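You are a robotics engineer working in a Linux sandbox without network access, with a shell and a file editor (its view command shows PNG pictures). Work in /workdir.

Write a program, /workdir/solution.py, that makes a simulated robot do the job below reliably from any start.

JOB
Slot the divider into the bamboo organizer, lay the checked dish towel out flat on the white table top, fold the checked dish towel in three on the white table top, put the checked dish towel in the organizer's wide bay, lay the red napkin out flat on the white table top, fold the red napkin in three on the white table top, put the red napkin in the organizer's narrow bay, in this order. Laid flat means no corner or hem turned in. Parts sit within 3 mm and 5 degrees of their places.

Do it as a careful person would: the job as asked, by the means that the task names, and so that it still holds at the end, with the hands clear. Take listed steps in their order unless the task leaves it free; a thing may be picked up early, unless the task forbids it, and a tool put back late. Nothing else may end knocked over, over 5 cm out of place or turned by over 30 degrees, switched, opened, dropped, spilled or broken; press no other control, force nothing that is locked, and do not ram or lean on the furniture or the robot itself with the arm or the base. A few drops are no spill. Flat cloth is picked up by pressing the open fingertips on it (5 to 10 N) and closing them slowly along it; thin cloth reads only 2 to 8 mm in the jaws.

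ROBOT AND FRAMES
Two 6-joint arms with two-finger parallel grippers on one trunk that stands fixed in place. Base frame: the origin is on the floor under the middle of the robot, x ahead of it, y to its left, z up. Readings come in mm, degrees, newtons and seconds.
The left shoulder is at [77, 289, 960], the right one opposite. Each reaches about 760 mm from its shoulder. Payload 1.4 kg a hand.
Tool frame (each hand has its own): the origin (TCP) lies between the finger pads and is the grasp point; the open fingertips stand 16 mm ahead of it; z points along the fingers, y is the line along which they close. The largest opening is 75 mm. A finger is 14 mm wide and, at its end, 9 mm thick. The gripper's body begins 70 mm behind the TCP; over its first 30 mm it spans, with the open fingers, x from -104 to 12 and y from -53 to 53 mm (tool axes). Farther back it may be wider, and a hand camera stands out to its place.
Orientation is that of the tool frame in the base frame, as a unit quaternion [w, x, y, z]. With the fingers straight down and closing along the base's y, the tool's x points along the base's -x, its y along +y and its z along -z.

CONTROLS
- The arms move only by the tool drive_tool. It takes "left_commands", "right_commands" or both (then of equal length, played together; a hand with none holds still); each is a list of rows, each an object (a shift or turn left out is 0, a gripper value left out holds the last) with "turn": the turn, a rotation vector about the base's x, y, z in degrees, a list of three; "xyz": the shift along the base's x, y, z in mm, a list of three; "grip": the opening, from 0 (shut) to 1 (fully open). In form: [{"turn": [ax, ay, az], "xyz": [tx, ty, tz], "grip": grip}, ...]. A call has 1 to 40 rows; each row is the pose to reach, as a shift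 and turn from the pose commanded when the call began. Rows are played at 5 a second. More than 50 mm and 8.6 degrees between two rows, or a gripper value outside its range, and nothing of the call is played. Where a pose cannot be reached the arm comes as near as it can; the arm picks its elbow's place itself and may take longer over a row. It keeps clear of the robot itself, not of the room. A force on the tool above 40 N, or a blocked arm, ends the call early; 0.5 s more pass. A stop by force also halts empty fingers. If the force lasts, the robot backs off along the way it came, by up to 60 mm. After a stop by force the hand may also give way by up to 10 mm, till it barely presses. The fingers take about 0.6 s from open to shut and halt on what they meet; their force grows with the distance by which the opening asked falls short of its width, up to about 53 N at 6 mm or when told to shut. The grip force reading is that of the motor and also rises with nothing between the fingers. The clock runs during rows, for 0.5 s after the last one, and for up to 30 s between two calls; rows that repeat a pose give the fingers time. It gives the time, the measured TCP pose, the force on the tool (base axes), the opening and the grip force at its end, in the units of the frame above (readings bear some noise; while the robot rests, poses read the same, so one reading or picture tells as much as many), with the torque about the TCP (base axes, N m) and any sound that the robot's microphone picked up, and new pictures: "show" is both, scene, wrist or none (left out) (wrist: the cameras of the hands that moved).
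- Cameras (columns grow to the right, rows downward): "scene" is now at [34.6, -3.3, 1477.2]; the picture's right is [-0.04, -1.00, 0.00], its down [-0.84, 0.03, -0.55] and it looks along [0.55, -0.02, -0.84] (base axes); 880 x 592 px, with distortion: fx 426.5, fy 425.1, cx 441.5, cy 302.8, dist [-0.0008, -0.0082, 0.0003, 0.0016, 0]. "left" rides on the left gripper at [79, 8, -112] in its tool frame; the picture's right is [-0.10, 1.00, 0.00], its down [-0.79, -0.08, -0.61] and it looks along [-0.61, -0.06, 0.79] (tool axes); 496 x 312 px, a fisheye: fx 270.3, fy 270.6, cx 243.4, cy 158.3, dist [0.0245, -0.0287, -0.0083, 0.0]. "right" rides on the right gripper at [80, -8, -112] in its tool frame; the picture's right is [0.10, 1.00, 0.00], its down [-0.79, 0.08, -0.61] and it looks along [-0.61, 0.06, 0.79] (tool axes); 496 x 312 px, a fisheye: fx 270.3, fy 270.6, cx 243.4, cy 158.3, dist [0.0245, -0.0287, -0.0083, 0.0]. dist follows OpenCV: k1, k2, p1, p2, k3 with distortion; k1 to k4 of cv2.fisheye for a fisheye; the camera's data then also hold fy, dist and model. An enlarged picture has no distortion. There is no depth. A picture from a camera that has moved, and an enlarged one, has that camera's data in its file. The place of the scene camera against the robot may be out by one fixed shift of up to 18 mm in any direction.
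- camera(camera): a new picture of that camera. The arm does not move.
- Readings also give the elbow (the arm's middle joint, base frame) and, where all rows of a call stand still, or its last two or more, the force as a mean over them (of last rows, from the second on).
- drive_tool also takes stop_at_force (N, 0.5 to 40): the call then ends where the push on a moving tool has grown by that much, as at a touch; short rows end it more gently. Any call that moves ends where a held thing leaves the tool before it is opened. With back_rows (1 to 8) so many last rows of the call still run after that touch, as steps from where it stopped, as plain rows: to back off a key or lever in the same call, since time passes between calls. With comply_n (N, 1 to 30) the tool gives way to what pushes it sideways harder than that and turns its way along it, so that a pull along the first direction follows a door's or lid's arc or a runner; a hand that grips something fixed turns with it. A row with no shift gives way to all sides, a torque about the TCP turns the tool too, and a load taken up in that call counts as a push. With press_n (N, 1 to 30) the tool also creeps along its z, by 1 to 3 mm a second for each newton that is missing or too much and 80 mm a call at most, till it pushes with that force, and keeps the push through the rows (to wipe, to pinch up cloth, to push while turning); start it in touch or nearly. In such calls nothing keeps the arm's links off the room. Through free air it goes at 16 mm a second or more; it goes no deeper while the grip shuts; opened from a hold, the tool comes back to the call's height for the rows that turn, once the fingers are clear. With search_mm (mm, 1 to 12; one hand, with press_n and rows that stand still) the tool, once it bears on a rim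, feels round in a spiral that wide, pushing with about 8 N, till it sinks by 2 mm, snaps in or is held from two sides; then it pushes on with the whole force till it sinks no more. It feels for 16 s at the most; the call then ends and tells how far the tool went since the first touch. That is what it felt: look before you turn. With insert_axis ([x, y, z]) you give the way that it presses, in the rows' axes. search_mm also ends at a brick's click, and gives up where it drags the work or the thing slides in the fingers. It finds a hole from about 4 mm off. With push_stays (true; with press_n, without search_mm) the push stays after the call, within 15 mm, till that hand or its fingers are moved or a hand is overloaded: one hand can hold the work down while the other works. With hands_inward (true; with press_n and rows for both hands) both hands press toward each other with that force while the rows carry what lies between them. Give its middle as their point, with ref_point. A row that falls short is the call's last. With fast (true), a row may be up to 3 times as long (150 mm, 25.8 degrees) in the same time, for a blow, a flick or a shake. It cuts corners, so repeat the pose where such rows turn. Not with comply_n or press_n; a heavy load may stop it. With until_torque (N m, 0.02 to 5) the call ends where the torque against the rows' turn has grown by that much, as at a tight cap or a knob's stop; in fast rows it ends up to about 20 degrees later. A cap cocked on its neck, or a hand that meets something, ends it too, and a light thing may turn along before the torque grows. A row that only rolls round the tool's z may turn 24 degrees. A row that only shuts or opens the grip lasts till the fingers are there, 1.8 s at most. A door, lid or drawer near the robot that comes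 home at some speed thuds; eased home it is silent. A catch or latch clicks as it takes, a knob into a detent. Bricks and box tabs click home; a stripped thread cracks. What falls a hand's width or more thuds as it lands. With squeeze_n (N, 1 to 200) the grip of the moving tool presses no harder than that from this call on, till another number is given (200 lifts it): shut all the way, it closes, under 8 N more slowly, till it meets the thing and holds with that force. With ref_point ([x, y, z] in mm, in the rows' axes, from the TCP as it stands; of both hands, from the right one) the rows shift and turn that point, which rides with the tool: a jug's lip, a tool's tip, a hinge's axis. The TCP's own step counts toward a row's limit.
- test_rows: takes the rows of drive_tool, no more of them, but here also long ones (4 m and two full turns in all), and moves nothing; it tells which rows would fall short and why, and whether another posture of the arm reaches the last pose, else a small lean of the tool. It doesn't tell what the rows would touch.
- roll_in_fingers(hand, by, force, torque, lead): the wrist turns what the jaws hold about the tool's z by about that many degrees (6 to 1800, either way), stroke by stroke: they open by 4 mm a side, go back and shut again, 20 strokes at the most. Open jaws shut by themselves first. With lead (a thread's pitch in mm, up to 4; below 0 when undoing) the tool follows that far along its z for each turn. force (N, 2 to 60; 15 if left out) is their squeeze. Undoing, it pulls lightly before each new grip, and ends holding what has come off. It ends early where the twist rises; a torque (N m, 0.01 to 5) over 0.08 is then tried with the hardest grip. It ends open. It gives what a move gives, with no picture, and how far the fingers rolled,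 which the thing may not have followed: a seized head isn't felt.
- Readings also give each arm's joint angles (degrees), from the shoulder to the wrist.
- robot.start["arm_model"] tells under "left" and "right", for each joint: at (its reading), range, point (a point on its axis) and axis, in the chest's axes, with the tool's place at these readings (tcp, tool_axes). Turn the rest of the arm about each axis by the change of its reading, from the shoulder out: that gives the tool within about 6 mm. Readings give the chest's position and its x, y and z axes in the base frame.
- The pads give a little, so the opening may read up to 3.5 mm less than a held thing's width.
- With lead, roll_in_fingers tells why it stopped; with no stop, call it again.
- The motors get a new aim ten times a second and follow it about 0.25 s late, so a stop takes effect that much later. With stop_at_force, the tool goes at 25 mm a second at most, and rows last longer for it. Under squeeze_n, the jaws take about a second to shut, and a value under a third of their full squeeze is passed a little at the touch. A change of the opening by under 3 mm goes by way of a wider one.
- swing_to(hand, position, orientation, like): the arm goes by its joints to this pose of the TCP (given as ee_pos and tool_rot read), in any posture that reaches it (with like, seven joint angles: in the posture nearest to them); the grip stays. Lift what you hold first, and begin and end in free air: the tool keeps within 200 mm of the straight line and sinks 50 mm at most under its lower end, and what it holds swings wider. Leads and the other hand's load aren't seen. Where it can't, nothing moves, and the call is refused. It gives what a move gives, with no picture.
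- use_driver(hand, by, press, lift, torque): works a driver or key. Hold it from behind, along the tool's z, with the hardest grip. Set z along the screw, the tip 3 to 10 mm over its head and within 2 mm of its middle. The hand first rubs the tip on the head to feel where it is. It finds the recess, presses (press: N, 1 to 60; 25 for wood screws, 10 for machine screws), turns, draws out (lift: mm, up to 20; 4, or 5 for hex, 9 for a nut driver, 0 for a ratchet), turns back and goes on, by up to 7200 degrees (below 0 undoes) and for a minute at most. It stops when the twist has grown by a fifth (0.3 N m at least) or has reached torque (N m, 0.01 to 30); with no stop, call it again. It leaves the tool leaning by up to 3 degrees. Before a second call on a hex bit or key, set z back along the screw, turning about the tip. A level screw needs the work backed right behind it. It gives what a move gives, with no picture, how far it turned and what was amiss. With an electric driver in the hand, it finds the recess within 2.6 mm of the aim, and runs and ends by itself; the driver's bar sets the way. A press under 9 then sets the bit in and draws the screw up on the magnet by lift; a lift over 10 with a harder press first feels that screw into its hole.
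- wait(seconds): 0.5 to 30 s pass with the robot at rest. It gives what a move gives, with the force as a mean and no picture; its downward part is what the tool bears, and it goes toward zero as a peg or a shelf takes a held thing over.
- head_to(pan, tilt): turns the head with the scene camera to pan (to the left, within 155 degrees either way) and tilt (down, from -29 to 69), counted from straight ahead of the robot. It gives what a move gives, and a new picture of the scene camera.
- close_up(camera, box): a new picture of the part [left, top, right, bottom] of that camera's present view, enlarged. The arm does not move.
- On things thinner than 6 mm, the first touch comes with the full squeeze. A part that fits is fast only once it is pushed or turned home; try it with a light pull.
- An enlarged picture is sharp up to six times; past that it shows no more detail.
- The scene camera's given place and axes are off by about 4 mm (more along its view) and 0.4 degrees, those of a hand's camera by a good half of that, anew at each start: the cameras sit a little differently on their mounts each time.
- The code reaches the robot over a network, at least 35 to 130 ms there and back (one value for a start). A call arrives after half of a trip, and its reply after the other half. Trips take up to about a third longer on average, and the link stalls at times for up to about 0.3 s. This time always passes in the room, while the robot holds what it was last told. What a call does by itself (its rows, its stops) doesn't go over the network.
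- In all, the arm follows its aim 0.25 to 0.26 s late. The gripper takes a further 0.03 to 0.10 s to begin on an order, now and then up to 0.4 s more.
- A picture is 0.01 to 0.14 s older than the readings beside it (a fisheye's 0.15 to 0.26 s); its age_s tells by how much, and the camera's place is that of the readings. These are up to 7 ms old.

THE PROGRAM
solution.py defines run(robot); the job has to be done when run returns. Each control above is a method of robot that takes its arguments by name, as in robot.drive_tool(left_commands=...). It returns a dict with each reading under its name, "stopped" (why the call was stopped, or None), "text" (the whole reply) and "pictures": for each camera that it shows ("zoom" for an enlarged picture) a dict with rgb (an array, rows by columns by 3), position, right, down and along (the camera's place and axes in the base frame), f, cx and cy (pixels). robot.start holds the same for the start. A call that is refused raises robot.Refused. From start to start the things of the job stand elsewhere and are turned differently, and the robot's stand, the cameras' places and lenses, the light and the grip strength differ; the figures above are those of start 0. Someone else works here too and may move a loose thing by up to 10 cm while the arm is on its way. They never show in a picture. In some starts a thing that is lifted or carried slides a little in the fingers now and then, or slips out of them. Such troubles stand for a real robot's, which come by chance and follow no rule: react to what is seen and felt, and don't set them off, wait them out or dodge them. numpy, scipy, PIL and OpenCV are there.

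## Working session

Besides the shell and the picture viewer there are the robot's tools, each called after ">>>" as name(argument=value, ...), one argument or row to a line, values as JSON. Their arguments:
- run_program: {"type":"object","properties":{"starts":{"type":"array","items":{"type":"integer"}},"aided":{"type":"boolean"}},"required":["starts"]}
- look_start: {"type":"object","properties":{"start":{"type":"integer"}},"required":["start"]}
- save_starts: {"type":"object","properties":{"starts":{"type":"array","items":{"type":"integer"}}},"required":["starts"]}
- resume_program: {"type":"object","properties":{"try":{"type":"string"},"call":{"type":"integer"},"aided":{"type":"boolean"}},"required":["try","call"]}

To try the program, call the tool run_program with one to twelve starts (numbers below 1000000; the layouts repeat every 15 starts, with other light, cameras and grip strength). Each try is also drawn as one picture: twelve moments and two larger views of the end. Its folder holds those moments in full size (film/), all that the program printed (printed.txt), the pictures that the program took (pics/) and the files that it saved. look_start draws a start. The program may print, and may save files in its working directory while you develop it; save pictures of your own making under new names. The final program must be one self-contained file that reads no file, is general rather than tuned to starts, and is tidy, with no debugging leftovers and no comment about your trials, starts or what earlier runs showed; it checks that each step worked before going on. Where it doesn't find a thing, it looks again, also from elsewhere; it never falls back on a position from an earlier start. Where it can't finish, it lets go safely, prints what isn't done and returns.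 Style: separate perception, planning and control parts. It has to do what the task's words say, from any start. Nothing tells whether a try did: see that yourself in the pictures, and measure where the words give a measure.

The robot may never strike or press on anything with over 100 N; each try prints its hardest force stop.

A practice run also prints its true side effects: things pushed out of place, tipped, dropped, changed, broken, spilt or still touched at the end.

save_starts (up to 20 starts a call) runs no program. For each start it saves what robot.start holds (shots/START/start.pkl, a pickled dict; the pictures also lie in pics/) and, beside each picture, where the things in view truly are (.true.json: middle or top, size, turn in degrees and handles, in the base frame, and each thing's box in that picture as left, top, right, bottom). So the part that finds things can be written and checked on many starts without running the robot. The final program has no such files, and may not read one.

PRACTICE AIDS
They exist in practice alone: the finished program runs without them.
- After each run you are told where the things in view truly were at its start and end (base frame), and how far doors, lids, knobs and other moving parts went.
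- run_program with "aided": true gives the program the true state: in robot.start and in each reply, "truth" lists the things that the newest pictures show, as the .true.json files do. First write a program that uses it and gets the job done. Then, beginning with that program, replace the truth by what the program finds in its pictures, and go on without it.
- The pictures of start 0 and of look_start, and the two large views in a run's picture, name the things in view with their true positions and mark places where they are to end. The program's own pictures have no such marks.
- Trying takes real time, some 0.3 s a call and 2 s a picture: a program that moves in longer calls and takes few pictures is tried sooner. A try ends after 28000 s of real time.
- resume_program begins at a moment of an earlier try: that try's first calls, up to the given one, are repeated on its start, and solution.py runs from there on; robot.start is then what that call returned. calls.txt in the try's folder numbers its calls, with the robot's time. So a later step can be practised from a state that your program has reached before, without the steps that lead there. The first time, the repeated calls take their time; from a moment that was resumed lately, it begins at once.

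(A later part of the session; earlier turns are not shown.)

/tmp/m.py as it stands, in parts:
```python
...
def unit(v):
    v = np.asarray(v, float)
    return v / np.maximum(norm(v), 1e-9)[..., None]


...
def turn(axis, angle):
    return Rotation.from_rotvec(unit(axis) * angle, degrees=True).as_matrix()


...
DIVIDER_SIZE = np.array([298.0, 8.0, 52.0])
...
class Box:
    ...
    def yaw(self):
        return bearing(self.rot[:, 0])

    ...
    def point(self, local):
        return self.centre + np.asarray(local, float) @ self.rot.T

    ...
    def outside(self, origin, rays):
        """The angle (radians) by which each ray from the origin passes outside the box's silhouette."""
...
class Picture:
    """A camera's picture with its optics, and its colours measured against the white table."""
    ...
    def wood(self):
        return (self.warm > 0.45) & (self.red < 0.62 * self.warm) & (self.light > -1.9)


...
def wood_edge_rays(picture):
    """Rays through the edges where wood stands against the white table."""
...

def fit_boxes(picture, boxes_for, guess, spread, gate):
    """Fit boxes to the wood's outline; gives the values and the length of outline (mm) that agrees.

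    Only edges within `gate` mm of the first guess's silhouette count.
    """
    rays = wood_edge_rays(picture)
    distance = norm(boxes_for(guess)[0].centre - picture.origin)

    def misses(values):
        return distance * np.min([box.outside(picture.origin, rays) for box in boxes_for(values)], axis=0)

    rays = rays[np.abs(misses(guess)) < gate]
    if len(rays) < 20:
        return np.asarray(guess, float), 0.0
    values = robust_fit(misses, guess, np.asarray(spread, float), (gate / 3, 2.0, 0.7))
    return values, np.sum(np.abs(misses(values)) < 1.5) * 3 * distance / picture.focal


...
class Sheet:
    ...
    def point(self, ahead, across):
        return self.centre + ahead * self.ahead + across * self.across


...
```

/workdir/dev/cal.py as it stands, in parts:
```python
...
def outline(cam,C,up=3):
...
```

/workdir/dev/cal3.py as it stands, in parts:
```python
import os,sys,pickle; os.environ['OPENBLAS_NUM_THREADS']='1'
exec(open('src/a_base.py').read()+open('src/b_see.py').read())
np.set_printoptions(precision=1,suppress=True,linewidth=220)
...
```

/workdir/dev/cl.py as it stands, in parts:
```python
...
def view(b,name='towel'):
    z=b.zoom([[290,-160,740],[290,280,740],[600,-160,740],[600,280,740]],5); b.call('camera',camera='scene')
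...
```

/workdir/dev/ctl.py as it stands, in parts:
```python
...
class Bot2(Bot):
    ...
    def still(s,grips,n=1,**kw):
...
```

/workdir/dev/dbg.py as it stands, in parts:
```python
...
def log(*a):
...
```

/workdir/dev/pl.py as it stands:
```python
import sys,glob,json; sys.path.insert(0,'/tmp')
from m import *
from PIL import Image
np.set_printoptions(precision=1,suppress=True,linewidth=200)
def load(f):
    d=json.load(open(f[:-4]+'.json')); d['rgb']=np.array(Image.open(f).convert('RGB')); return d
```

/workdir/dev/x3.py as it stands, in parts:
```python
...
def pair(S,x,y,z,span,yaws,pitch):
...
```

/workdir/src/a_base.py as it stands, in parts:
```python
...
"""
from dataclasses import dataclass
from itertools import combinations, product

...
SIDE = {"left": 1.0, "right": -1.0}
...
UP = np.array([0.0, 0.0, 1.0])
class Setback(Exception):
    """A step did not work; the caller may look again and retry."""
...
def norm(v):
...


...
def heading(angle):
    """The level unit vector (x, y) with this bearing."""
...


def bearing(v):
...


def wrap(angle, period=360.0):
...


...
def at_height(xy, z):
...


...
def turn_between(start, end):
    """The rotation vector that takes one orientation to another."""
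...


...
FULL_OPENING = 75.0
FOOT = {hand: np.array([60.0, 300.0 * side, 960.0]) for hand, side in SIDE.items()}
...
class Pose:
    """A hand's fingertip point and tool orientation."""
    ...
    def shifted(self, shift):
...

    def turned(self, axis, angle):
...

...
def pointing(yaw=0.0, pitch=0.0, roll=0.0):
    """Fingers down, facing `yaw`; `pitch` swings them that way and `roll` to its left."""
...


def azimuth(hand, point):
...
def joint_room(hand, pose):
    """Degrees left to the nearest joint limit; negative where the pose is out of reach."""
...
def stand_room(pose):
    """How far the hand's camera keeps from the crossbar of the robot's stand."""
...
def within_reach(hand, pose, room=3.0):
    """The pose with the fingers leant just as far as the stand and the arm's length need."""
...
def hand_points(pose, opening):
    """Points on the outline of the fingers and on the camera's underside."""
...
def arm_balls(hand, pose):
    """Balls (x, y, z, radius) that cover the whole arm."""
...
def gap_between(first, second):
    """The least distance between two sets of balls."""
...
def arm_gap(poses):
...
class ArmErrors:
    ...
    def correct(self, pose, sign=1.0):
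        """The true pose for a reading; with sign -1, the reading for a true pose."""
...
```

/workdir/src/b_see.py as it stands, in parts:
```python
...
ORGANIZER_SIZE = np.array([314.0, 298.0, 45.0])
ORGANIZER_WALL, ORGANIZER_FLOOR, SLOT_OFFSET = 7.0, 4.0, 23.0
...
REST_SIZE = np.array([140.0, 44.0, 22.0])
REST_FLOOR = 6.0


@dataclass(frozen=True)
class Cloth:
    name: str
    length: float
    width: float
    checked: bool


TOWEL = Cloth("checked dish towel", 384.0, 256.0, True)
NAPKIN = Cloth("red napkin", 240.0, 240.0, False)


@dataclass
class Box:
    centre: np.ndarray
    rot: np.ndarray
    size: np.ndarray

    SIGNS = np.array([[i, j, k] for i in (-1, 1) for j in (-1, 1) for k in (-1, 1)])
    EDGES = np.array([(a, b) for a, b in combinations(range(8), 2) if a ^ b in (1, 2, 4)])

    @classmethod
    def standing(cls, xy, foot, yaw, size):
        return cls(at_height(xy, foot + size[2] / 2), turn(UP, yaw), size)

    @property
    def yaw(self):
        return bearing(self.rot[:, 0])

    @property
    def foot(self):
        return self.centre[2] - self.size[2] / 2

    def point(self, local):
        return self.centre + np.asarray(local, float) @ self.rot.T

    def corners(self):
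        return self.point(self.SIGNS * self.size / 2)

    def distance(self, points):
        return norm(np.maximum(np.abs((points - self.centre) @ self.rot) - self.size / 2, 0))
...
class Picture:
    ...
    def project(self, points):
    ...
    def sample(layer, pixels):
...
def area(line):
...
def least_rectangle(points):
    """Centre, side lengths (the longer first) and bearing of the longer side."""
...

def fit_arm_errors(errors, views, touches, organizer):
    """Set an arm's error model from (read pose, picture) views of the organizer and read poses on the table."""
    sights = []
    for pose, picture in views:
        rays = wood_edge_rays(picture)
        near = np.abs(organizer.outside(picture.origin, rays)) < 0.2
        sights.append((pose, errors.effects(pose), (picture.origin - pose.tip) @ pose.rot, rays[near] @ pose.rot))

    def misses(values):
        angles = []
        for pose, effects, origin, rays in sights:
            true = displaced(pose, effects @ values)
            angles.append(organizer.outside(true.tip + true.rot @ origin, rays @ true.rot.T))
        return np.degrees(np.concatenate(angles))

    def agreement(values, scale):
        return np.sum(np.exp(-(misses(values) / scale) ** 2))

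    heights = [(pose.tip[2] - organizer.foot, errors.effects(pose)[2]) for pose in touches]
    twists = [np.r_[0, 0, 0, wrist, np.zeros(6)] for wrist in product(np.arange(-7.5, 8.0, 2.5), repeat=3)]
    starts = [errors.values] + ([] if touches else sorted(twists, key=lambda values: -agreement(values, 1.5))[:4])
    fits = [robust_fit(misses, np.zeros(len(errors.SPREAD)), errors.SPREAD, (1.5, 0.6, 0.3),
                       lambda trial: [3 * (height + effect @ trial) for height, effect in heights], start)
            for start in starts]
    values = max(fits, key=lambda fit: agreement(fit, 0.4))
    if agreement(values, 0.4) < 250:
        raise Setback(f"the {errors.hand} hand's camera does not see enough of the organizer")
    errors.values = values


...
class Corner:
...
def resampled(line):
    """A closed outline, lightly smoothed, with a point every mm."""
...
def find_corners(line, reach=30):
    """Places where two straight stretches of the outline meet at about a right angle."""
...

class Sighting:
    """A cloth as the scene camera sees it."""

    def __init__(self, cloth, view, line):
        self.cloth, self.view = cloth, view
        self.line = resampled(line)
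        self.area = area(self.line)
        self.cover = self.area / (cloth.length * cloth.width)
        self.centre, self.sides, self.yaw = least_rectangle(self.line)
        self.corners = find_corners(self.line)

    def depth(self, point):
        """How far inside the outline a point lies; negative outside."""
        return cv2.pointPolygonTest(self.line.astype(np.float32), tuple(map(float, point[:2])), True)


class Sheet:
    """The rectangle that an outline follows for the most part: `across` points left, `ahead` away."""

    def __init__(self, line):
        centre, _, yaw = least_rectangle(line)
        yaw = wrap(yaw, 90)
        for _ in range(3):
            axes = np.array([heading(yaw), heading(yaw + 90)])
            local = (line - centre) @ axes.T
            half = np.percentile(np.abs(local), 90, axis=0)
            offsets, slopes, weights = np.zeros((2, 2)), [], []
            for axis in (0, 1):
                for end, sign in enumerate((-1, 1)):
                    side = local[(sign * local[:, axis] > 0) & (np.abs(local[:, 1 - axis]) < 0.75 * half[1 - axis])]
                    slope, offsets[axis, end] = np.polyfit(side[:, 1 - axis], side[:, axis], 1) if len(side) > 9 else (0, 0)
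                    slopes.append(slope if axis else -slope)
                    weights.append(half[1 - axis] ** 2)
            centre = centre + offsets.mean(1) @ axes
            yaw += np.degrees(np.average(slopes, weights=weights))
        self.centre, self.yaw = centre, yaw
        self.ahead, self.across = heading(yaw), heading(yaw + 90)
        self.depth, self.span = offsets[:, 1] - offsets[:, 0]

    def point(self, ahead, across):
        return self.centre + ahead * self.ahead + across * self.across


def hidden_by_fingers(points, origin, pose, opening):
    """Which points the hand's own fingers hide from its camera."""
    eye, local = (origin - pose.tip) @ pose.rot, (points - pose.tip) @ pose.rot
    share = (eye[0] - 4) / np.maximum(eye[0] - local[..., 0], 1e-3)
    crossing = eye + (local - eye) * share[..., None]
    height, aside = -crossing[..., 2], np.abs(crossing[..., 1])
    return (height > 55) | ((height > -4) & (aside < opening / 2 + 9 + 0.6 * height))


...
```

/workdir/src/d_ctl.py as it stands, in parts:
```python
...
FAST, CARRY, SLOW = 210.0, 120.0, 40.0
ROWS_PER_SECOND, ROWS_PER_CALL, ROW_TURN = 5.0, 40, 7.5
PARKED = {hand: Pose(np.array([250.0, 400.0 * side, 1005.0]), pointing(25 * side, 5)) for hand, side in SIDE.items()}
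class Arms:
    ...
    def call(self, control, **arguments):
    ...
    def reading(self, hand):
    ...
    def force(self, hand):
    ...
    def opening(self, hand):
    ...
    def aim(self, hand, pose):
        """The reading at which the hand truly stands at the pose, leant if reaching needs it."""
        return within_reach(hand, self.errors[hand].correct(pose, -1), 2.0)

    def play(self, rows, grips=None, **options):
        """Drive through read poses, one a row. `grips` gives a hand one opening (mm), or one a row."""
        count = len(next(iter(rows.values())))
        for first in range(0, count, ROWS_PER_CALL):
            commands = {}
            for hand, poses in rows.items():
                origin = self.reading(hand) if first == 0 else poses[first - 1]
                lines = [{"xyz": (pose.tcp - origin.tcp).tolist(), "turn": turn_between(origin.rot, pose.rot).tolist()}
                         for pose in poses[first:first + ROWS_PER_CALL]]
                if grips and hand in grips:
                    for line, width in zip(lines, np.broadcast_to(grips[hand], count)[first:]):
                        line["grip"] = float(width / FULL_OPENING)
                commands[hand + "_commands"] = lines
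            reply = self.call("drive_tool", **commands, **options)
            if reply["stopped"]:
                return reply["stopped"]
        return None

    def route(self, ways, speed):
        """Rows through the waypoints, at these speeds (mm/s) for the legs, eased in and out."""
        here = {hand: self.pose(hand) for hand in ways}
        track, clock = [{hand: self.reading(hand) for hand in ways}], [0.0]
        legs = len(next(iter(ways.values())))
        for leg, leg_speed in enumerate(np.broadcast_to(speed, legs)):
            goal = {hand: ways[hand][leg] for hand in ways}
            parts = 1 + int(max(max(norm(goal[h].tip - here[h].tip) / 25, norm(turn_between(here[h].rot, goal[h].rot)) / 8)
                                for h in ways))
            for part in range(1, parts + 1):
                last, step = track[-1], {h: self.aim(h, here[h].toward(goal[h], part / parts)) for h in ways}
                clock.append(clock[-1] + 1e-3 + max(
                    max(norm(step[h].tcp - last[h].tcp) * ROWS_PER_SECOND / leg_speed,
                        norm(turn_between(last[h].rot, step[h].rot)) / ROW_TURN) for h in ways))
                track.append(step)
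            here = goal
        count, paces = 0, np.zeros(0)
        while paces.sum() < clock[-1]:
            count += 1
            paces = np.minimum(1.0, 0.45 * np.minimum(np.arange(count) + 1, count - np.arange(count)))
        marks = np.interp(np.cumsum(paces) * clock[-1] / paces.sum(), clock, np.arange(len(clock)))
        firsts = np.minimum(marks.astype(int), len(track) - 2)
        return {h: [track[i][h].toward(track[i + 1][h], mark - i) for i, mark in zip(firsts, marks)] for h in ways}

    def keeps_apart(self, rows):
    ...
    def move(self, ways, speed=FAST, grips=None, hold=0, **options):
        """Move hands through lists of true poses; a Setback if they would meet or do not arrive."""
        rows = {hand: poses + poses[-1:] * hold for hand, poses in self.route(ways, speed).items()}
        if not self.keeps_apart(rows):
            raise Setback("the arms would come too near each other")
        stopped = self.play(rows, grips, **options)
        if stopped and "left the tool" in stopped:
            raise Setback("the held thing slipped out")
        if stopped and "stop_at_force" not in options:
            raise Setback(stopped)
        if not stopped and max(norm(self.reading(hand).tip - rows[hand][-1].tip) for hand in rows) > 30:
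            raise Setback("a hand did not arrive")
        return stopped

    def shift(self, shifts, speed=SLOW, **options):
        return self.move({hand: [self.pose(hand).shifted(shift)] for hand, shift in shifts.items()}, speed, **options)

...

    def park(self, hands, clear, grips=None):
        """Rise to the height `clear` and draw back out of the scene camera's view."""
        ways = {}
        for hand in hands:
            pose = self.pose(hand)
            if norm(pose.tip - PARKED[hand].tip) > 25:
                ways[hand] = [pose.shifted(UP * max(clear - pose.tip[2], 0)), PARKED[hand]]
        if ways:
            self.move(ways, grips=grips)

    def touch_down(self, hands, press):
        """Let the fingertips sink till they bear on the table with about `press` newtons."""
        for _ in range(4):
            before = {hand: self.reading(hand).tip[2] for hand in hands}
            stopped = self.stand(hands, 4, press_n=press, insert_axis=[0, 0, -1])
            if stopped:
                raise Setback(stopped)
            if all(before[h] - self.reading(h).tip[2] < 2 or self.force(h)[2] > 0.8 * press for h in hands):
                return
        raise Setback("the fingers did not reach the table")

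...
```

View /workdir/dev/s.png

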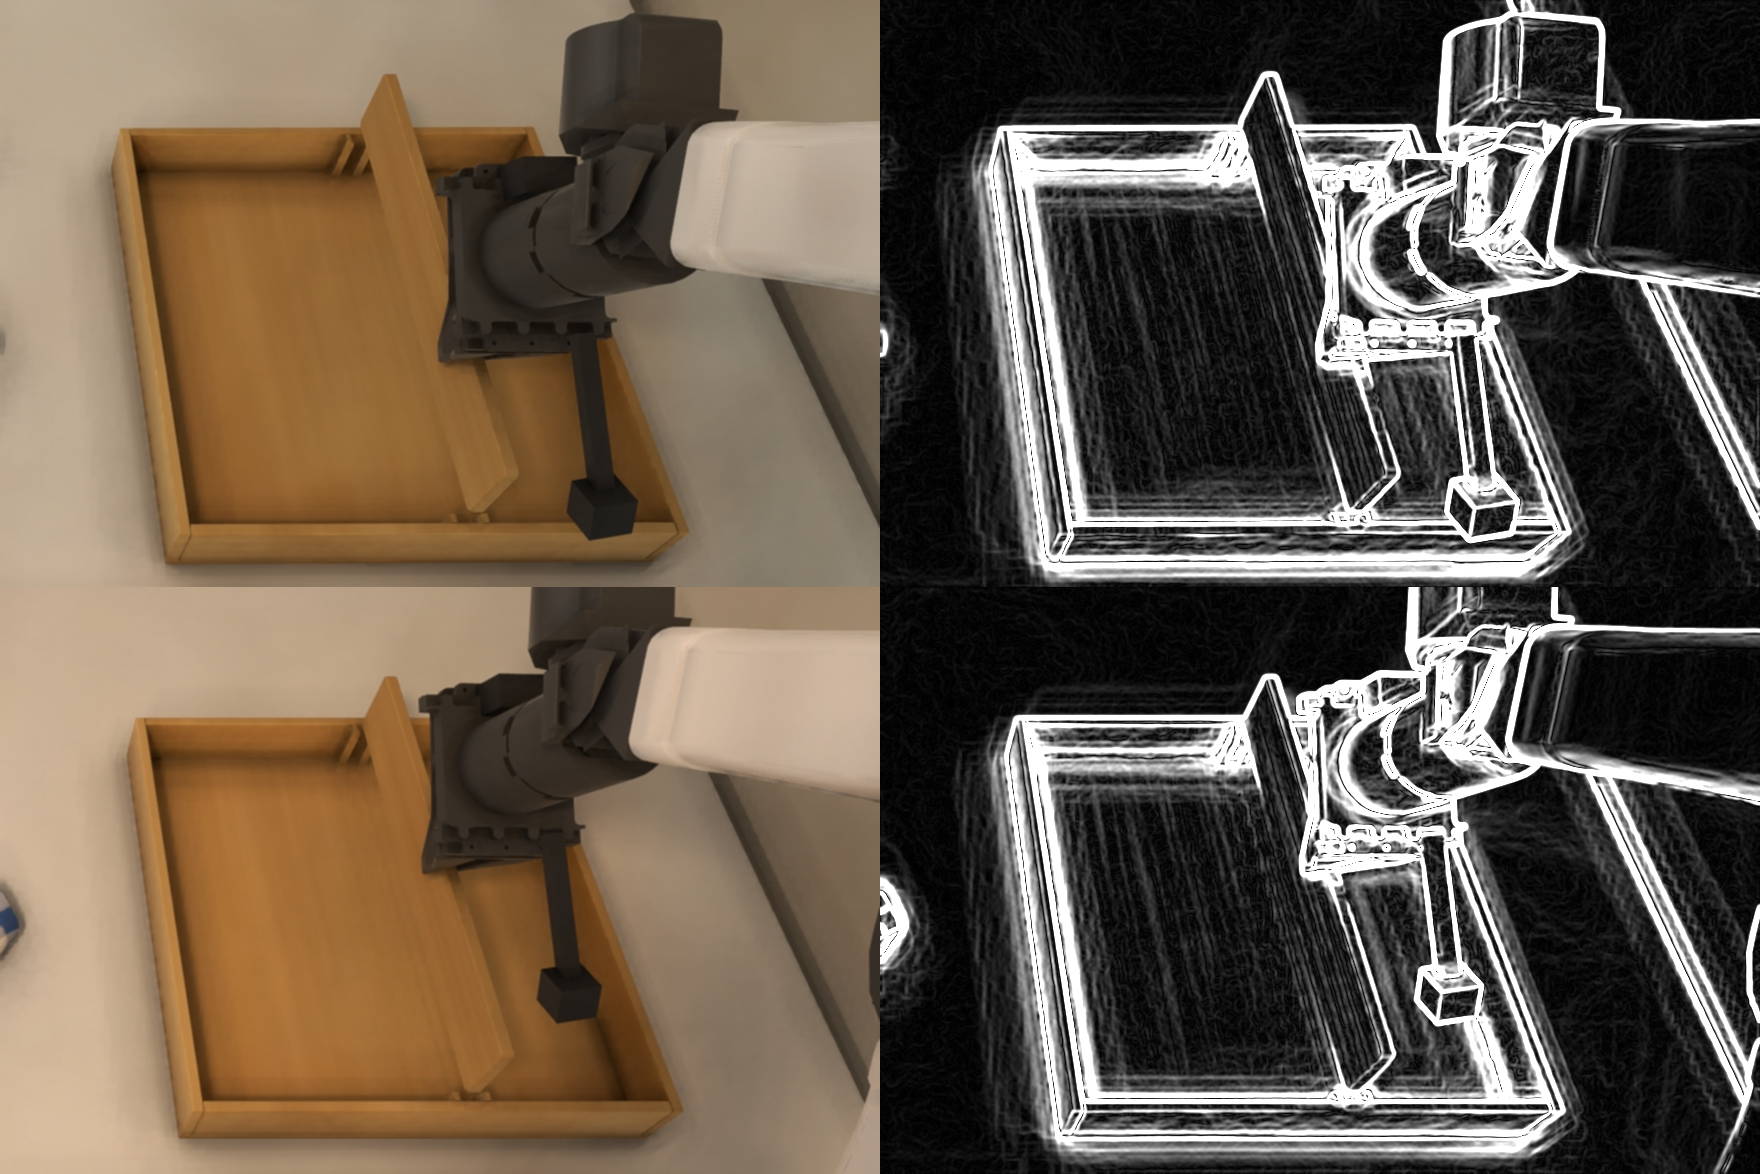

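```bash
cd /workdir; python3 - <<'E'
s=open('src/b_see.py').read()
s=s.replace('''def fit_boxes(picture, boxes_for, guess, spread, gate):
    """Fit boxes to the wood's outline; gives the values and the length of outline (mm) that agrees.

    Only edges within `gate` mm of the first guess's silhouette count.
    """
    rays = wood_edge_rays(picture)
    distance''','''def shade_edge_rays(picture, box):
    """Rays through the edges within wood that run like the box's silhouette, with the lighter side inward."""
    down, right = (ndimage.gaussian_filter(picture.light, 1.2, order=order) for order in ((1, 0), (0, 1)))
    edges = cv2.Canny(*((1000 * slope).astype(np.int16) for slope in (right, down)), 7, 12, L2gradient=True)
    rows, columns = np.nonzero((edges > 0) & ndimage.binary_erosion(picture.wood(), iterations=3))
    cells, lighter = np.c_[columns, rows][::3], unit(np.c_[right[rows, columns], down[rows, columns]])[::3]
    if not len(cells):
        return np.zeros((0, 3))
    rays = picture.rays(cells)
    inward = box.outside(picture.origin, rays) - box.outside(picture.origin, picture.rays(cells + lighter))
    return rays[inward * picture.focal > 0.75]


def fit_boxes(picture, boxes_for, guess, spread, gate, against_wood=False):
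    """Fit boxes to the wood's outline; gives the values and the length of outline (mm) that agrees.

    Only edges within `gate` mm of the first guess's silhouette count.
    """
    rays = wood_edge_rays(picture)
    if against_wood:
        rays = np.vstack([rays, shade_edge_rays(picture, boxes_for(guess)[0])])
    distance''')
open('src/b_see.py','w').write(s)
E
cat src/a_base.py src/b_see.py src/c_plan.py > /tmp/m.py; cat > dev/t14.py <<'E'
from pl import *
import pickle,re
rng=np.random.default_rng(0)
for s in (0,1,6,7,11,13):
    f=sorted(glob.glob(f'../runs/028_start{s}/pics/*zoom*.png'))[-3]; P=Picture(load(f)); st=pickle.load(open(f'../runs/028_start{s}/state.pkl','rb')); O=Box(**st['org'])
    print(s,re.search('over meas.*(true.*)',open(f'../runs/028_start{s}/log.txt').read()).group(1),'O',O.yaw.round(2))
    for k in range(3):
        b=Box(O.point([0,-23,58])+(k>0)*rng.normal(0,3,3),O.rot@turn([0,1,0],(k>0)*rng.normal(0,1)),DIVIDER_SIZE)
        mk=lambda v:[Box(b.centre+b.rot@v[:3],b.rot@Rotation.from_rotvec(v[3:],degrees=True).as_matrix(),b.size)]
        v,ag=fit_boxes(P,mk,np.zeros(6),[6,4,4,1.5,3,1.5],12,True); m=mk(v)[0]; R=O.rot.T@m.rot
        print('    ',(m.centre-O.centre)@O.rot+[485,-322,762.5],'yaw %.2f pitch %.2f roll %.2f'%(m.yaw-O.yaw,np.degrees(R[2,0]),np.degrees(R[2,1])),round(ag))
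E
cd dev; python3 t14.py
```

```text
0 true [485.0, -342.0, 816.0] 0.0 1 [787.0, 845.0] O 0.06
     [ 484.2 -342.6  816.3] yaw 0.22 pitch -1.46 roll -0.20 414
     [ 482.1 -340.9  819.6] yaw -0.00 pitch -1.93 roll -0.44 402
     [ 485.  -343.4  814.8] yaw 0.33 pitch -1.23 roll -0.09 400
1 true [485.0, -343.0, 816.0] 179.0 1 [787.0, 845.0] O 0.02
     [ 484.2 -342.5  816.6] yaw -0.60 pitch -1.15 roll -0.24 453
     [ 483.4 -341.9  817.8] yaw -0.67 pitch -1.29 roll -0.26 442
     [ 484.5 -342.6  816.3] yaw -0.59 pitch -1.14 roll -0.19 461
6 true [484.0, -342.0, 820.0] -180.0 1 [794.0, 846.0] O 0.19
     [ 484.6 -343.2  817.4] yaw 0.12 pitch 0.13 roll 0.29 387
     [ 485.4 -343.9  816.1] yaw 0.21 pitch 0.29 roll 0.38 385
     [ 484.  -342.7  818.4] yaw 0.05 pitch 0.01 roll 0.25 386
7 true [484.0, -343.0, 824.0] 180.0 1 [797.0, 851.0] O 0.26
     [ 485.9 -344.9  819.9] yaw 0.08 pitch 0.74 roll 0.35 518
     [ 482.1 -341.1  821.1] yaw 0.11 pitch 0.84 roll -6.72 543
     [ 484.2 -343.5  822.6] yaw -0.09 pitch 0.38 roll 0.24 500
11 true [484.0, -341.0, 813.0] 0.0 1 [785.0, 842.0] O -0.32
     [ 482.3 -340.4  815.5] yaw -0.40 pitch -1.42 roll -0.34 373
     [ 483.6 -341.4  813.4] yaw -0.29 pitch -1.21 roll -0.33 384
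     [ 483.8 -341.5  813.2] yaw -0.26 pitch -1.17 roll -0.33 389
13 true [482.0, -342.0, 818.0] 0.0 1 [790.0, 846.0] O 0.03
     [ 483.  -343.3  816.9] yaw 0.30 pitch -0.64 roll -0.33 336
     [ 481.4 -341.8  819.8] yaw 0.10 pitch -1.02 roll -0.40 312
     [ 483.8 -344.1  815.4] yaw 0.40 pitch -0.45 roll -0.12 312
```

```bash
cd /workdir; cp -r src src_old1; python3 - <<'E'
s=open('src/b_see.py').read()
s=s.replace('''TOWEL = Cloth("checked dish towel", 384.0, 256.0, True)
NAPKIN = Cloth("red napkin", 240.0, 240.0, False)''','''TOWEL = Cloth("checked dish towel", 382.0, 262.0, True, True)
NAPKIN = Cloth("red napkin", 243.0, 243.0, False, False)''').replace('''    checked: bool

''','''    checked: bool
    wide_bay: bool

''',1)
s=s.replace('''    def point(self, local):
        return self.centre + np.asarray(local, float) @ self.rot.T
''','''    def point(self, local):
        return self.centre + np.asarray(local, float) @ self.rot.T

    def moved(self, shift, pitch=0.0, yaw=0.0):
        """The box shifted along its own axes and turned about them."""
        return Box(self.point(shift), self.rot @ turn([0, 1, 0], pitch) @ turn(UP, yaw), self.size)
''')
# Sheet as a plain rectangle with a fitting constructor
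a=s.index('class Sheet:'); b=s.index('def hidden_by_fingers')
s=s[:a]+s[b:]
a=s.index('class Sighting:')
sheet='''@dataclass
class Sheet:
    """A rectangle on the table: `depth` long away from the robot (`ahead`), `span` long to the left (`across`)."""
    centre: np.ndarray
    yaw: float
    depth: float
    span: float

    SIGNS = ((-1, -1), (1, -1), (1, 1), (-1, 1))

    @classmethod
    def along(cls, line):
        """The rectangle that an outline follows for the most part."""
        centre, _, yaw = least_rectangle(line)
        yaw = wrap(yaw, 90)
        for _ in range(3):
            axes = np.array([heading(yaw), heading(yaw + 90)])
            local = (line - centre) @ axes.T
            half = np.percentile(np.abs(local), 90, axis=0)
            offsets, slopes, weights = np.zeros((2, 2)), [], []
            for axis, (end, sign) in product((0, 1), enumerate((-1, 1))):
                side = local[(sign * local[:, axis] > 0) & (np.abs(local[:, 1 - axis]) < 0.75 * half[1 - axis])]
                slope, offsets[axis, end] = np.polyfit(side[:, 1 - axis], side[:, axis], 1) if len(side) > 9 else (0, 0)
                slopes.append(slope if axis else -slope)
                weights.append(half[1 - axis] ** 2)
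            centre = centre + offsets.mean(1) @ axes
            yaw += np.degrees(np.average(slopes, weights=weights))
        return cls(centre, yaw, *(offsets[:, 1] - offsets[:, 0]))

    @property
    def ahead(self):
        return heading(self.yaw)

    @property
    def across(self):
        return heading(self.yaw + 90)

    def point(self, ahead, across):
        return self.centre + ahead * self.ahead + across * self.across

    def corners(self):
        return np.array([self.point(ahead * self.depth / 2, across * self.span / 2) for ahead, across in self.SIGNS])

    def beyond(self, points):
        """How far each point lies outside the rectangle; negative inside."""
        local = (points - self.centre) @ np.c_[self.ahead, self.across]
        return (np.abs(local) - [self.depth / 2, self.span / 2]).max(-1)


def signed_depth(line, point):
    """How far inside a closed line a point lies; negative outside."""
    return cv2.pointPolygonTest(np.asarray(line, np.float32), tuple(map(float, point[:2])), True)


class Sighting:
    """A cloth as the scene camera sees it."""

    def __init__(self, cloth, view, line):
        self.cloth, self.view = cloth, view
        self.line = resampled(line)
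        self.cover = area(self.line) / (cloth.length * cloth.width)
        self.middle = self.line.mean(0)
        self.sheet = Sheet.along(self.line)
        self.corners = find_corners(self.line)

    def depth(self, point):
        return signed_depth(self.line, point)

    def inset(self, point, inward, depth):
        """The place on the line through `point` that lies this deep inside the outline."""
        places = point + np.arange(-25.0, 45.0)[:, None] * inward
        return next((place for place in places if self.depth(place) >= depth), point + depth * inward)

    def own_corners(self):
        """The cloth's four corners, in the sheet's order; None where one is missing or blunt."""
        sharp = [corner.point for corner in self.corners if corner.flaw < 3.5]
        found = [min(sharp, key=lambda point: norm(point - place), default=np.zeros(2)) for place in self.sheet.corners()]
        return np.array(found) if norm(found - self.sheet.corners()).max() < 25 else None

    def slack(self):
        """By how many mm the cloth falls short of lying flat: a hump, a pleat or a turned hem shortens it."""
        corners = self.own_corners()
        if corners is None:
            return np.inf
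        sizes = np.array([self.cloth.width, self.cloth.length])
        short = np.r_[np.tile(sizes, 2) - norm(np.roll(corners, -1, 0) - corners), sizes - [self.sheet.depth, self.sheet.span]]
        return max(short.max(), max(abs(signed_depth(corners, point)) for point in self.line[::3]) - 2)

    def fold_error(self):
        """By how many mm the outline differs from that of the cloth folded in three."""
        strip = Sheet(self.sheet.centre, self.sheet.yaw, self.cloth.width + 4, self.cloth.length / 3 + 2)
        return max(abs(self.sheet.span - strip.span), abs(self.sheet.depth - strip.depth), strip.beyond(self.line).max())


'''
b=s.index('def hidden_by_fingers')
s=s[:a]+sheet+s[b:]
s=s.replace('''def fit_arm_errors(''','''def front_edge(view):
    """The x of the table's front edge, which the camera sees with the board's face below it."""
    profile = np.median(view.light[:, np.abs(view.points[0, :, 1]) < 300], axis=1)
    last_dark = np.nonzero(profile[:int(200 / view.step)] < -0.45)[0]
    if not len(last_dark):
        raise Setback("the table's front edge is not in view")
    return view.points[last_dark[-1], 0, 0] + TABLE_FACE


def slot_side(picture, organizer):
    """1 or -1: to which side of the organizer's middle the slot's ribs stand on its far wall."""
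    def ribbing(side):
        across, height = np.meshgrid(side * SLOT_OFFSET + np.arange(-16.0, 16.0), np.arange(-8.0, 16.0, 2))
        wall = np.full(across.shape, ORGANIZER_SIZE[0] / 2 - ORGANIZER_WALL - 5)
        light = picture.sample(picture.light, picture.project(organizer.point(np.dstack([wall, across, height]))))
        return np.nanmean(np.abs(np.diff(np.nanmean(light, axis=0))))
    return max((1, -1), key=ribbing)


def divider_in_rest(values, level):
    """The divider and its rest for their place, their yaw and how far the rest is off the divider's middle."""
    x, y, yaw, slid = values
    return [Box.standing([x, y], level + REST_FLOOR, yaw, DIVIDER_SIZE),
            Box.standing([x, y] + heading(yaw) * slid, level, yaw, REST_SIZE)]


def fit_divider(picture, guess, gate):
    """The upright divider near a guess, also against wood; gives its box and the length of outline that agrees."""
    def boxes_for(values):
        return [guess.moved(values[:3], *values[3:])]

    values, agreeing = fit_boxes(picture, boxes_for, np.zeros(5), [8, 4, 4, 3, 1.5], gate, against_wood=True)
    return boxes_for(values)[0], agreeing


def fit_arm_errors(''')
s=s.replace("REST_FLOOR = 6.0\n","REST_FLOOR = 6.0\nTABLE_FACE = 10.0\n")
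open('src/b_see.py','w').write(s)
E
cat > src/c_plan.py <<'E'


# ---------------------------------------------------------------------------------------------
# Planning
# ---------------------------------------------------------------------------------------------

JOINT_MARGIN = 10.0
SLIDE_INSET, STRETCH = 22.0, 3.0
PLEAT_WIDTH, PLEAT_INSET, PLEAT_FROM_CORNER = 56.0, 13.0, 45.0
SCOOP_WIDTH, SCOOP_INSET = 70.0, 25.0
DIVIDER_PITCH = 28.0


def leant_apart(ways, gap=22.0):
    """The waypoints with each hand leant to its own side just as far as the arms need to pass each other."""
    def leant(poses, lean):
        return {hand: pose.turned([1, 0, 0], -SIDE[hand] * lean) for hand, pose in poses.items()}

    if len(ways) < 2:
        return ways
    steps = [dict(zip(ways, poses)) for poses in zip(*ways.values())]
    leans = [next((lean for lean in range(0, 24, 3) if arm_gap(
        {hand: within_reach(hand, pose) for hand, pose in leant(poses, lean).items()}) > gap), 24) for poses in steps]
    steps = [leant(poses, lean) for poses, lean in zip(steps, ndimage.maximum_filter1d(leans, 3))]
    return {hand: [poses[hand] for poses in steps] for hand in ways}


def exits(poses):
    """Ways up from these poses and out to the hands' own sides, the plainest first."""
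    for rise, aside in product((80.0, 35.0), (0.0, 90.0)):
        ways = {}
        for hand, pose in poses.items():
            top = pose.shifted(UP * rise)
            out = at_height(heading(azimuth(hand, pose.tip) + 90 * SIDE[hand]), 0.3) * aside
            ways[hand] = [top, top.shifted(out)]
        yield leant_apart(ways)


def clearance(pose, opening, obstacles):
    return min([box.distance(hand_points(pose, opening)).min() for box in obstacles], default=99.0)


@dataclass
class Slide:
    """A fingertip presses on the cloth at `start` and takes it along the table to `end`."""
    start: np.ndarray
    end: np.ndarray
    flaw: float = 0.0


def corner_slides(sighting, goal):
    """For each corner of the goal, the slide that takes the cloth's fitting corner there."""
    slides = []
    for (ahead, across), place in zip(Sheet.SIGNS, goal.corners()):
        way = unit(ahead * goal.ahead + across * goal.across)
        tip = sighting.line[np.argmax(sighting.line @ way)]
        choice = [corner for corner in sighting.corners if corner.outward @ way > 0.35] + [Corner(tip, way, (), 5.0, 0)]
        corner = max(choice, key=lambda c: c.point @ way + 40 * c.outward @ way - 25 * c.flaw)
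        slides.append(Slide(sighting.inset(corner.point, -corner.outward, SLIDE_INSET / np.sqrt(2)),
                            place + (STRETCH - SLIDE_INSET) * way, corner.flaw))
    return slides


def slide_way(hand, slide, level, obstacles):
    """The hand's poses along a slide, as far as it can follow it; None where it cannot begin."""
    def fits(pose):
        return (joint_room(hand, pose) >= JOINT_MARGIN and pose.rot[2, 2] < -np.cos(np.radians(37))
                and clearance(pose, 0, obstacles) > 5)

    def pose_at(share, twist):
        place = slide.start + share * (slide.end - slide.start)
        return within_reach(hand, Pose(at_height(place, level), pointing(azimuth(hand, place) + twist, 12)), JOINT_MARGIN)

    shares = np.linspace(0, 1, 11)
    reach, twist = max(((len(list(takewhile(lambda share: fits(pose_at(share, twist)), shares))), twist)
                        for twist in (0, 45, -45, 90, -90)), key=lambda option: option[0])
    return [pose_at(share, twist) for share in shares * shares[reach - 1]] if reach else None


def plan_slides(sighting, goal, level, obstacles):
    """The ways of one or both hands that spread the cloth most toward the goal; None where none would help."""
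    slides = corner_slides(sighting, goal)
    ways = {(hand, i): slide_way(hand, slide, level, obstacles) for hand in SIDE for i, slide in enumerate(slides)}
    ways = {key: way for key, way in ways.items() if way}

    def worth(keys):
        starts, ends = (np.array([ways[key][end].tip for key in keys]) for end in (0, -1))
        opened = norm(ends[0] - ends[-1]) - norm(starts[0] - starts[-1])
        strain = sum(norm(ways[key][0].tip - FOOT[key[0]]) for key in keys) / len(keys) / 50
        return (np.minimum(norm(ends - starts), 120).sum() + 2 * np.clip(opened, -20, 30) - strain
                - 25 * sum(max(slides[i].flaw - 1.5, 0) for _, i in keys))

    pairs = [(a, b) for a, b in combinations(ways, 2) if a[0] != b[0] and norm(slides[a[1]].start - slides[b[1]].start) > 80]
    for keys in sorted([(key,) for key in ways] + pairs, key=worth, reverse=True):
        chosen = leant_apart({key[0]: ways[key] for key in keys}, 30)
        if len(keys) == 1 or all(arm_gap(dict(zip(chosen, poses))) > 25 for poses in zip(*chosen.values())):
            if all(joint_room(hand, pose) > JOINT_MARGIN / 2 for hand in chosen for pose in chosen[hand]):
                return chosen
    return None


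@dataclass
class Pinch:
    """Open fingertips come down about `spot` and close along `inward`; with `scoop`, the inner one stands still."""
    hand: str
    spot: np.ndarray
    inward: np.ndarray
    yaw: float
    pitch: float
    width: float = PLEAT_WIDTH
    scoop: bool = False
    cost: float = 0.0

    def pose(self, height, roll=0.0):
        """The hand over the spot; a positive roll lowers the inner fingertip."""
        return Pose(at_height(self.spot, height), pointing(self.yaw, self.pitch, -roll * np.sign(
            heading(self.yaw + 90) @ self.inward)))


def pinch_options(hand, spot, facing, level, obstacles, slant=30.0, best_pitch=28.0, inward=None, **shape):
    """The ways in which a hand that faces about this bearing can pinch at a spot, the easiest first."""
    options = []
    for skew, pitch in product(np.arange(-slant, slant + 1, 15.0), np.arange(2.0, 38.5, 6.0)):
        closing = heading(facing + skew + 90)
        closing *= 1 if inward is None else np.sign(closing @ inward)
        pinch = Pinch(hand, np.asarray(spot, float), closing, facing + skew, pitch, **shape)
        pose = pinch.pose(level)
        if min(joint_room(hand, pose), joint_room(hand, pinch.pose(level + 25))) < JOINT_MARGIN or stand_room(pose) < 6:
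            continue
        room = clearance(pose, pinch.width, obstacles)
        if room > 3:
            pinch.cost = (skew / 25) ** 2 + ((pitch - best_pitch) / 25) ** 2 + max(12 - room, 0) / 12
            options.append(pinch)
    return sorted(options, key=lambda pinch: pinch.cost)


def best_pair(options, level):
    """One pinch for each hand, such that the arms keep well apart; gives the cost and the pinches."""
    balls = {hand: [arm_balls(hand, pinch.pose(level + 10)) for pinch in options[hand]] for hand in SIDE}
    best = np.inf, None
    for (left, left_balls), (right, right_balls) in product(*(zip(options[hand], balls[hand]) for hand in SIDE)):
        if left.cost + right.cost < best[0]:
            gap = gap_between(left_balls, right_balls)
            cost = left.cost + right.cost + (max(45 - gap, 0) / 18) ** 2
            if gap > 18 and cost < best[0]:
                best = cost, {"left": left, "right": right}
    return best


def plan_hem_hold(sighting, level, obstacles):
    """Two pinches on the soundest hem, beside its corners; None where the hands can take no hem."""
    best = np.inf, None
    corners = sorted(sighting.corners, key=lambda corner: corner.flaw)[:6]
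    for left, right in permutations(corners, 2):
        chord, cloth = left.point - right.point, sighting.cloth
        facing = wrap(bearing(chord) - 90)
        offsets = (sighting.line - right.point) @ heading(facing)
        bulge = min(offsets.max(), -offsets.min())
        cost = (left.flaw + right.flaw + bulge / 20 + abs(norm(chord) - cloth.length) / 40 + abs(facing) / 90
                + (offsets.mean() > 0))
        if cost > best[0] or norm(chord) < 190 or abs(facing) > 125:
            continue
        options = {}
        for hand, corner in (("left", left), ("right", right)):
            along, side = sorted(corner.edges, key=lambda edge: SIDE[hand] * edge @ chord)
            spot = sighting.inset(corner.point + PLEAT_FROM_CORNER * along, side, PLEAT_INSET)
            options[hand] = pinch_options(hand, spot, bearing(along) + 90 * SIDE[hand], level, obstacles, 15, inward=along)
        strain, pinches = best_pair(options, level)
        if cost + strain / 3 < best[0]:
            best = cost + strain / 3, pinches
    return best[1]


def plan_crease_hold(sighting, level, obstacles):
    """Pinches at both ends of the crease a third of the way in from the cloth's left hem."""
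    sheet, pairs = sighting.sheet, []
    for near in SIDE:
        options = {}
        for hand in SIDE:
            end = -1 if hand == near else 1
            spot = sighting.inset(sheet.point(end * sheet.depth / 2, sheet.span / 6), -end * sheet.ahead, PLEAT_INSET)
            options[hand] = pinch_options(hand, spot, sheet.yaw, level, obstacles)
        pairs.append(best_pair(options, level))
    return min(pairs, key=lambda pair: pair[0])[1]


def fold_arc(panel):
    """Places (to the left, up) through which the held crease goes over onto the right hem, laying three layers."""
    pivot, radius = 47.0 - panel, panel - 20.0
    arc = [(pivot + share * radius * np.cos(np.radians(angle)), share * radius * np.sin(np.radians(angle)))
           for angle, share in ((42, 1.05), (73, 0.97), (101, 0.9), (139, 0.86))]
    landing = 65.0 - 2 * panel
    return [(10.0, 15.0), (30.0, 25.0)] + arc + [(landing + 10, 24.0), (landing, 15.0)]


@dataclass
class DividerGrasp:
    """The open hand at the divider's top edge, the shut hand, and the divider as it then stands."""
    open_pose: Pose
    shut_pose: Pose
    divider: Box


def plan_divider_grasp(divider):
    """Grip the top edge; where the arm must lean across the divider to reach it, the divider tips toward the hand."""
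    best = np.inf, None
    for yaw, offset in product((divider.yaw, divider.yaw + 180), (0.0, 25.0, 50.0)):
        along = at_height(heading(yaw), 0)
        away = np.cross(along, UP) * np.sign(np.cross(along, UP) @ (divider.centre - FOOT["right"]))
        axis, rot = np.cross(away, UP), pointing(yaw, DIVIDER_PITCH)
        top = divider.centre + UP * DIVIDER_SIZE[2] / 2 - along * offset
        hinge = top - away * REST_SIZE[1] / 2 - UP * (DIVIDER_SIZE[2] + REST_FLOOR)
        turns = [turn(axis, lean) for lean in range(0, 58, 2)]
        opened = next((pose for lean in turns if joint_room(
            "right", pose := Pose(top - lean @ UP * 15, lean @ rot)) > 7), None)
        for count, lean in enumerate(turns if opened else []):
            shut = Pose(hinge + lean @ (top - UP * 22 - hinge), lean @ rot)
            if joint_room("right", shut) > 7 and 2 * count + abs(offset - 15) / 7 < best[0]:
                tipped = Box(hinge + lean @ (divider.centre - hinge), lean @ turn(UP, yaw), DIVIDER_SIZE)
                best = 2 * count + abs(offset - 15) / 7, DividerGrasp(opened, shut, tipped)
    return best[1]


def entering(seat, gap, height, tilt):
    """The divider with its far end raised by `tilt` and its near foot `gap` ahead of and `height` over its seat."""
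    foot = DIVIDER_SIZE * [-0.5, 0, -0.5]
    return seat.moved(foot + [gap, 0, height], -tilt).moved(-foot)


class Carried:
    """A box in a hand."""

    def __init__(self, pose, box):
        self.offset, self.rot, self.size = (box.centre - pose.tip) @ pose.rot, pose.rot.T @ box.rot, box.size

    def box(self, pose):
        return Box(pose.tip + pose.rot @ self.offset, pose.rot @ self.rot, self.size)

    def pose(self, box):
        rot = box.rot @ self.rot.T
        return Pose(box.centre - rot @ self.offset, rot)
E
sed -i 's/from itertools import combinations, product/from itertools import combinations, permutations, product, takewhile/; s/^from dataclasses import dataclass/import re\nfrom dataclasses import dataclass, replace/' src/a_base.py
python3 - <<'E'
s=open('/workdir/src/d_ctl.py').read()
a=s.index('    def play('); b=s.index('    def route(')
s=s[:a]+'''    def play(self, rows, grips=None, **options):
        """Drive through read poses, one a row; gives why it stopped early, or None.

        `grips` gives a hand one opening (mm), or one for each row.
        """
        count, first, origins = len(next(iter(rows.values()))), 0, None
        while first < count:
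            origins, last, commands = origins or {hand: self.reading(hand) for hand in rows}, first + ROWS_PER_CALL, {}
            for hand, poses in rows.items():
                lines = [{"xyz": (pose.tcp - origins[hand].tcp).tolist(),
                          "turn": turn_between(origins[hand].rot, pose.rot).tolist()} for pose in poses[first:last]]
                if grips and hand in grips:
                    for line, width in zip(lines, np.broadcast_to(grips[hand], count)[first:]):
                        line["grip"] = float(width / FULL_OPENING)
                commands[hand + "_commands"] = lines
            reply = self.call("drive_tool", **commands, **options)
            if reply["stopped"]:
                return reply["stopped"]
            short = re.search(r"as far as the arm can: row (\\d+)", reply["text"])
            first = first + int(short.group(1)) if short else min(last, count)
            origins = None if short else {hand: poses[first - 1] for hand, poses in rows.items()}
        return None

'''+s[b:]
s=s.replace("return within_reach(hand, self.errors[hand].correct(pose, -1), 2.0)","return within_reach(hand, self.errors[hand].correct(pose, -1), 4.0)")
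s=s.replace('''        if stopped and "stop_at_force" not in options:
            raise Setback(stopped)
        if not stopped and max(norm(self.reading(hand).tip - rows[hand][-1].tip) for hand in rows) > 30:
            raise Setback("a hand did not arrive")
        return stopped
''','''        if stopped:
            raise Setback(stopped)
        if max(norm(self.reading(hand).tip - rows[hand][-1].tip) for hand in rows) > 50:
            raise Setback("a hand did not arrive")
''').replace("        return self.move({hand: [self.pose(hand).shifted(shift)]","        self.move({hand: [self.pose(hand).shifted(shift)]")
a=s.index('    def park(')
s=s[:a]+'''    def first_clear(self, choice, speed, **options):
        """Move along the first of these sets of ways on which the arms keep apart."""
        for ways in choice:
            if self.keeps_apart(self.route(ways, speed)):
                return self.move(ways, speed, **options)
        raise Setback("the arms find no way past each other")

    def approach(self, goals, grips):
        """Come down on these poses from above."""
        choice = ({hand: ways[hand][::-1] + [goals[hand]] for hand in goals} for ways in exits(goals))
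        self.first_clear(choice, [FAST, CARRY, CARRY], grips=grips, hold=1)

    def park(self):
        """Rise and draw back out of the scene camera's view."""
        poses = {hand: self.pose(hand) for hand in SIDE if norm(self.pose(hand).tip - PARKED[hand].tip) > 30}
        if not poses:
            return
        direct = [{hand: [pose, pose] for hand, pose in poses.items()}] * all(
            pose.tip[2] > PARKED[hand].tip[2] - 100 for hand, pose in poses.items())
        choice = ({hand: ways[hand] + [PARKED[hand]] for hand in poses} for ways in direct + list(exits(poses)))
        self.first_clear(choice, [CARRY, FAST, FAST])

    def touch_down(self, hands, press):
        """Let the fingertips sink till they bear on what is below them with about `press` newtons."""
        for _ in range(5):
            before = {hand: self.reading(hand).tip[2] for hand in hands}
            self.press({hand: [self.reading(hand)] * 4 for hand in hands}, press)
            if all(before[h] - self.reading(h).tip[2] < 2 or self.force(h)[2] > max(0.8 * press, 5) for h in hands):
                return
        raise Setback("the fingers meet nothing below them")

    def press(self, rows, press, grips=None):
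        """Play rows while the fingertips keep pressing down."""
        stopped = self.play(rows, grips, press_n=press, insert_axis=[0, 0, -1])
        if stopped and "left the tool" not in stopped:
            raise Setback(stopped)

    def slide(self, ways, press=3.5, speed=80.0):
        """Set the shut fingertips down at the ways' beginnings and draw them along, pressing lightly."""
        self.approach({hand: way[0].shifted(UP * 20) for hand, way in ways.items()}, {hand: 0 for hand in ways})
        self.move({hand: [way[0].shifted(UP * 6)] for hand, way in ways.items()}, SLOW)
        self.touch_down(ways, press)
        offsets = {hand: self.pose(hand).tip - way[0].tip for hand, way in ways.items()}
        rows = self.route({hand: [pose.shifted(offsets[hand]) for pose in way[1:]] for hand, way in ways.items()}, speed)
        self.press({hand: poses + poses[-1:] for hand, poses in rows.items()}, press)
        self.shift({hand: UP * 18 for hand in ways}, 60)

    def work_fingers(self, pinches, shares, press):
        """Open or shut the pressing fingers through these shares of their pinch's width."""
        rows = {}
        for hand, pinch in pinches.items():
            widths = pinch.width * np.asarray(shares)
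            travel = pinch.scoop * (self.opening(hand) - widths) / 2 + 0.3 * np.arange(len(widths))
            rows[hand] = [self.reading(hand).shifted(at_height(pinch.inward * step, 0)) for step in travel]
        self.press(rows, press, {hand: pinch.width * np.asarray(shares) for hand, pinch in pinches.items()})

    def gather(self, pinches, press):
        """Press the open fingertips on the cloth, shut them slowly along it and lift a little."""
        self.touch_down(pinches, press)
        self.work_fingers(pinches, (0.8, 0.6, 0.4, 0.2, 0, 0), press)
        self.play(self.route({hand: [self.pose(hand).shifted(UP * 12)] for hand in pinches}, 30))

    def smooth_out(self, pinches, press=6.0):
        """Let go by undoing the pinch, which presses the gathered cloth flat again."""
        self.touch_down(pinches, press)
        self.work_fingers(pinches, (0.2, 0.4, 0.6, 0.8, 1, 1, 1), press)
        self.shift({hand: UP * 25 for hand in pinches}, 60)
'''
open('/workdir/src/d_ctl.py','w').write(s)
E
```

```text
(no output)
```

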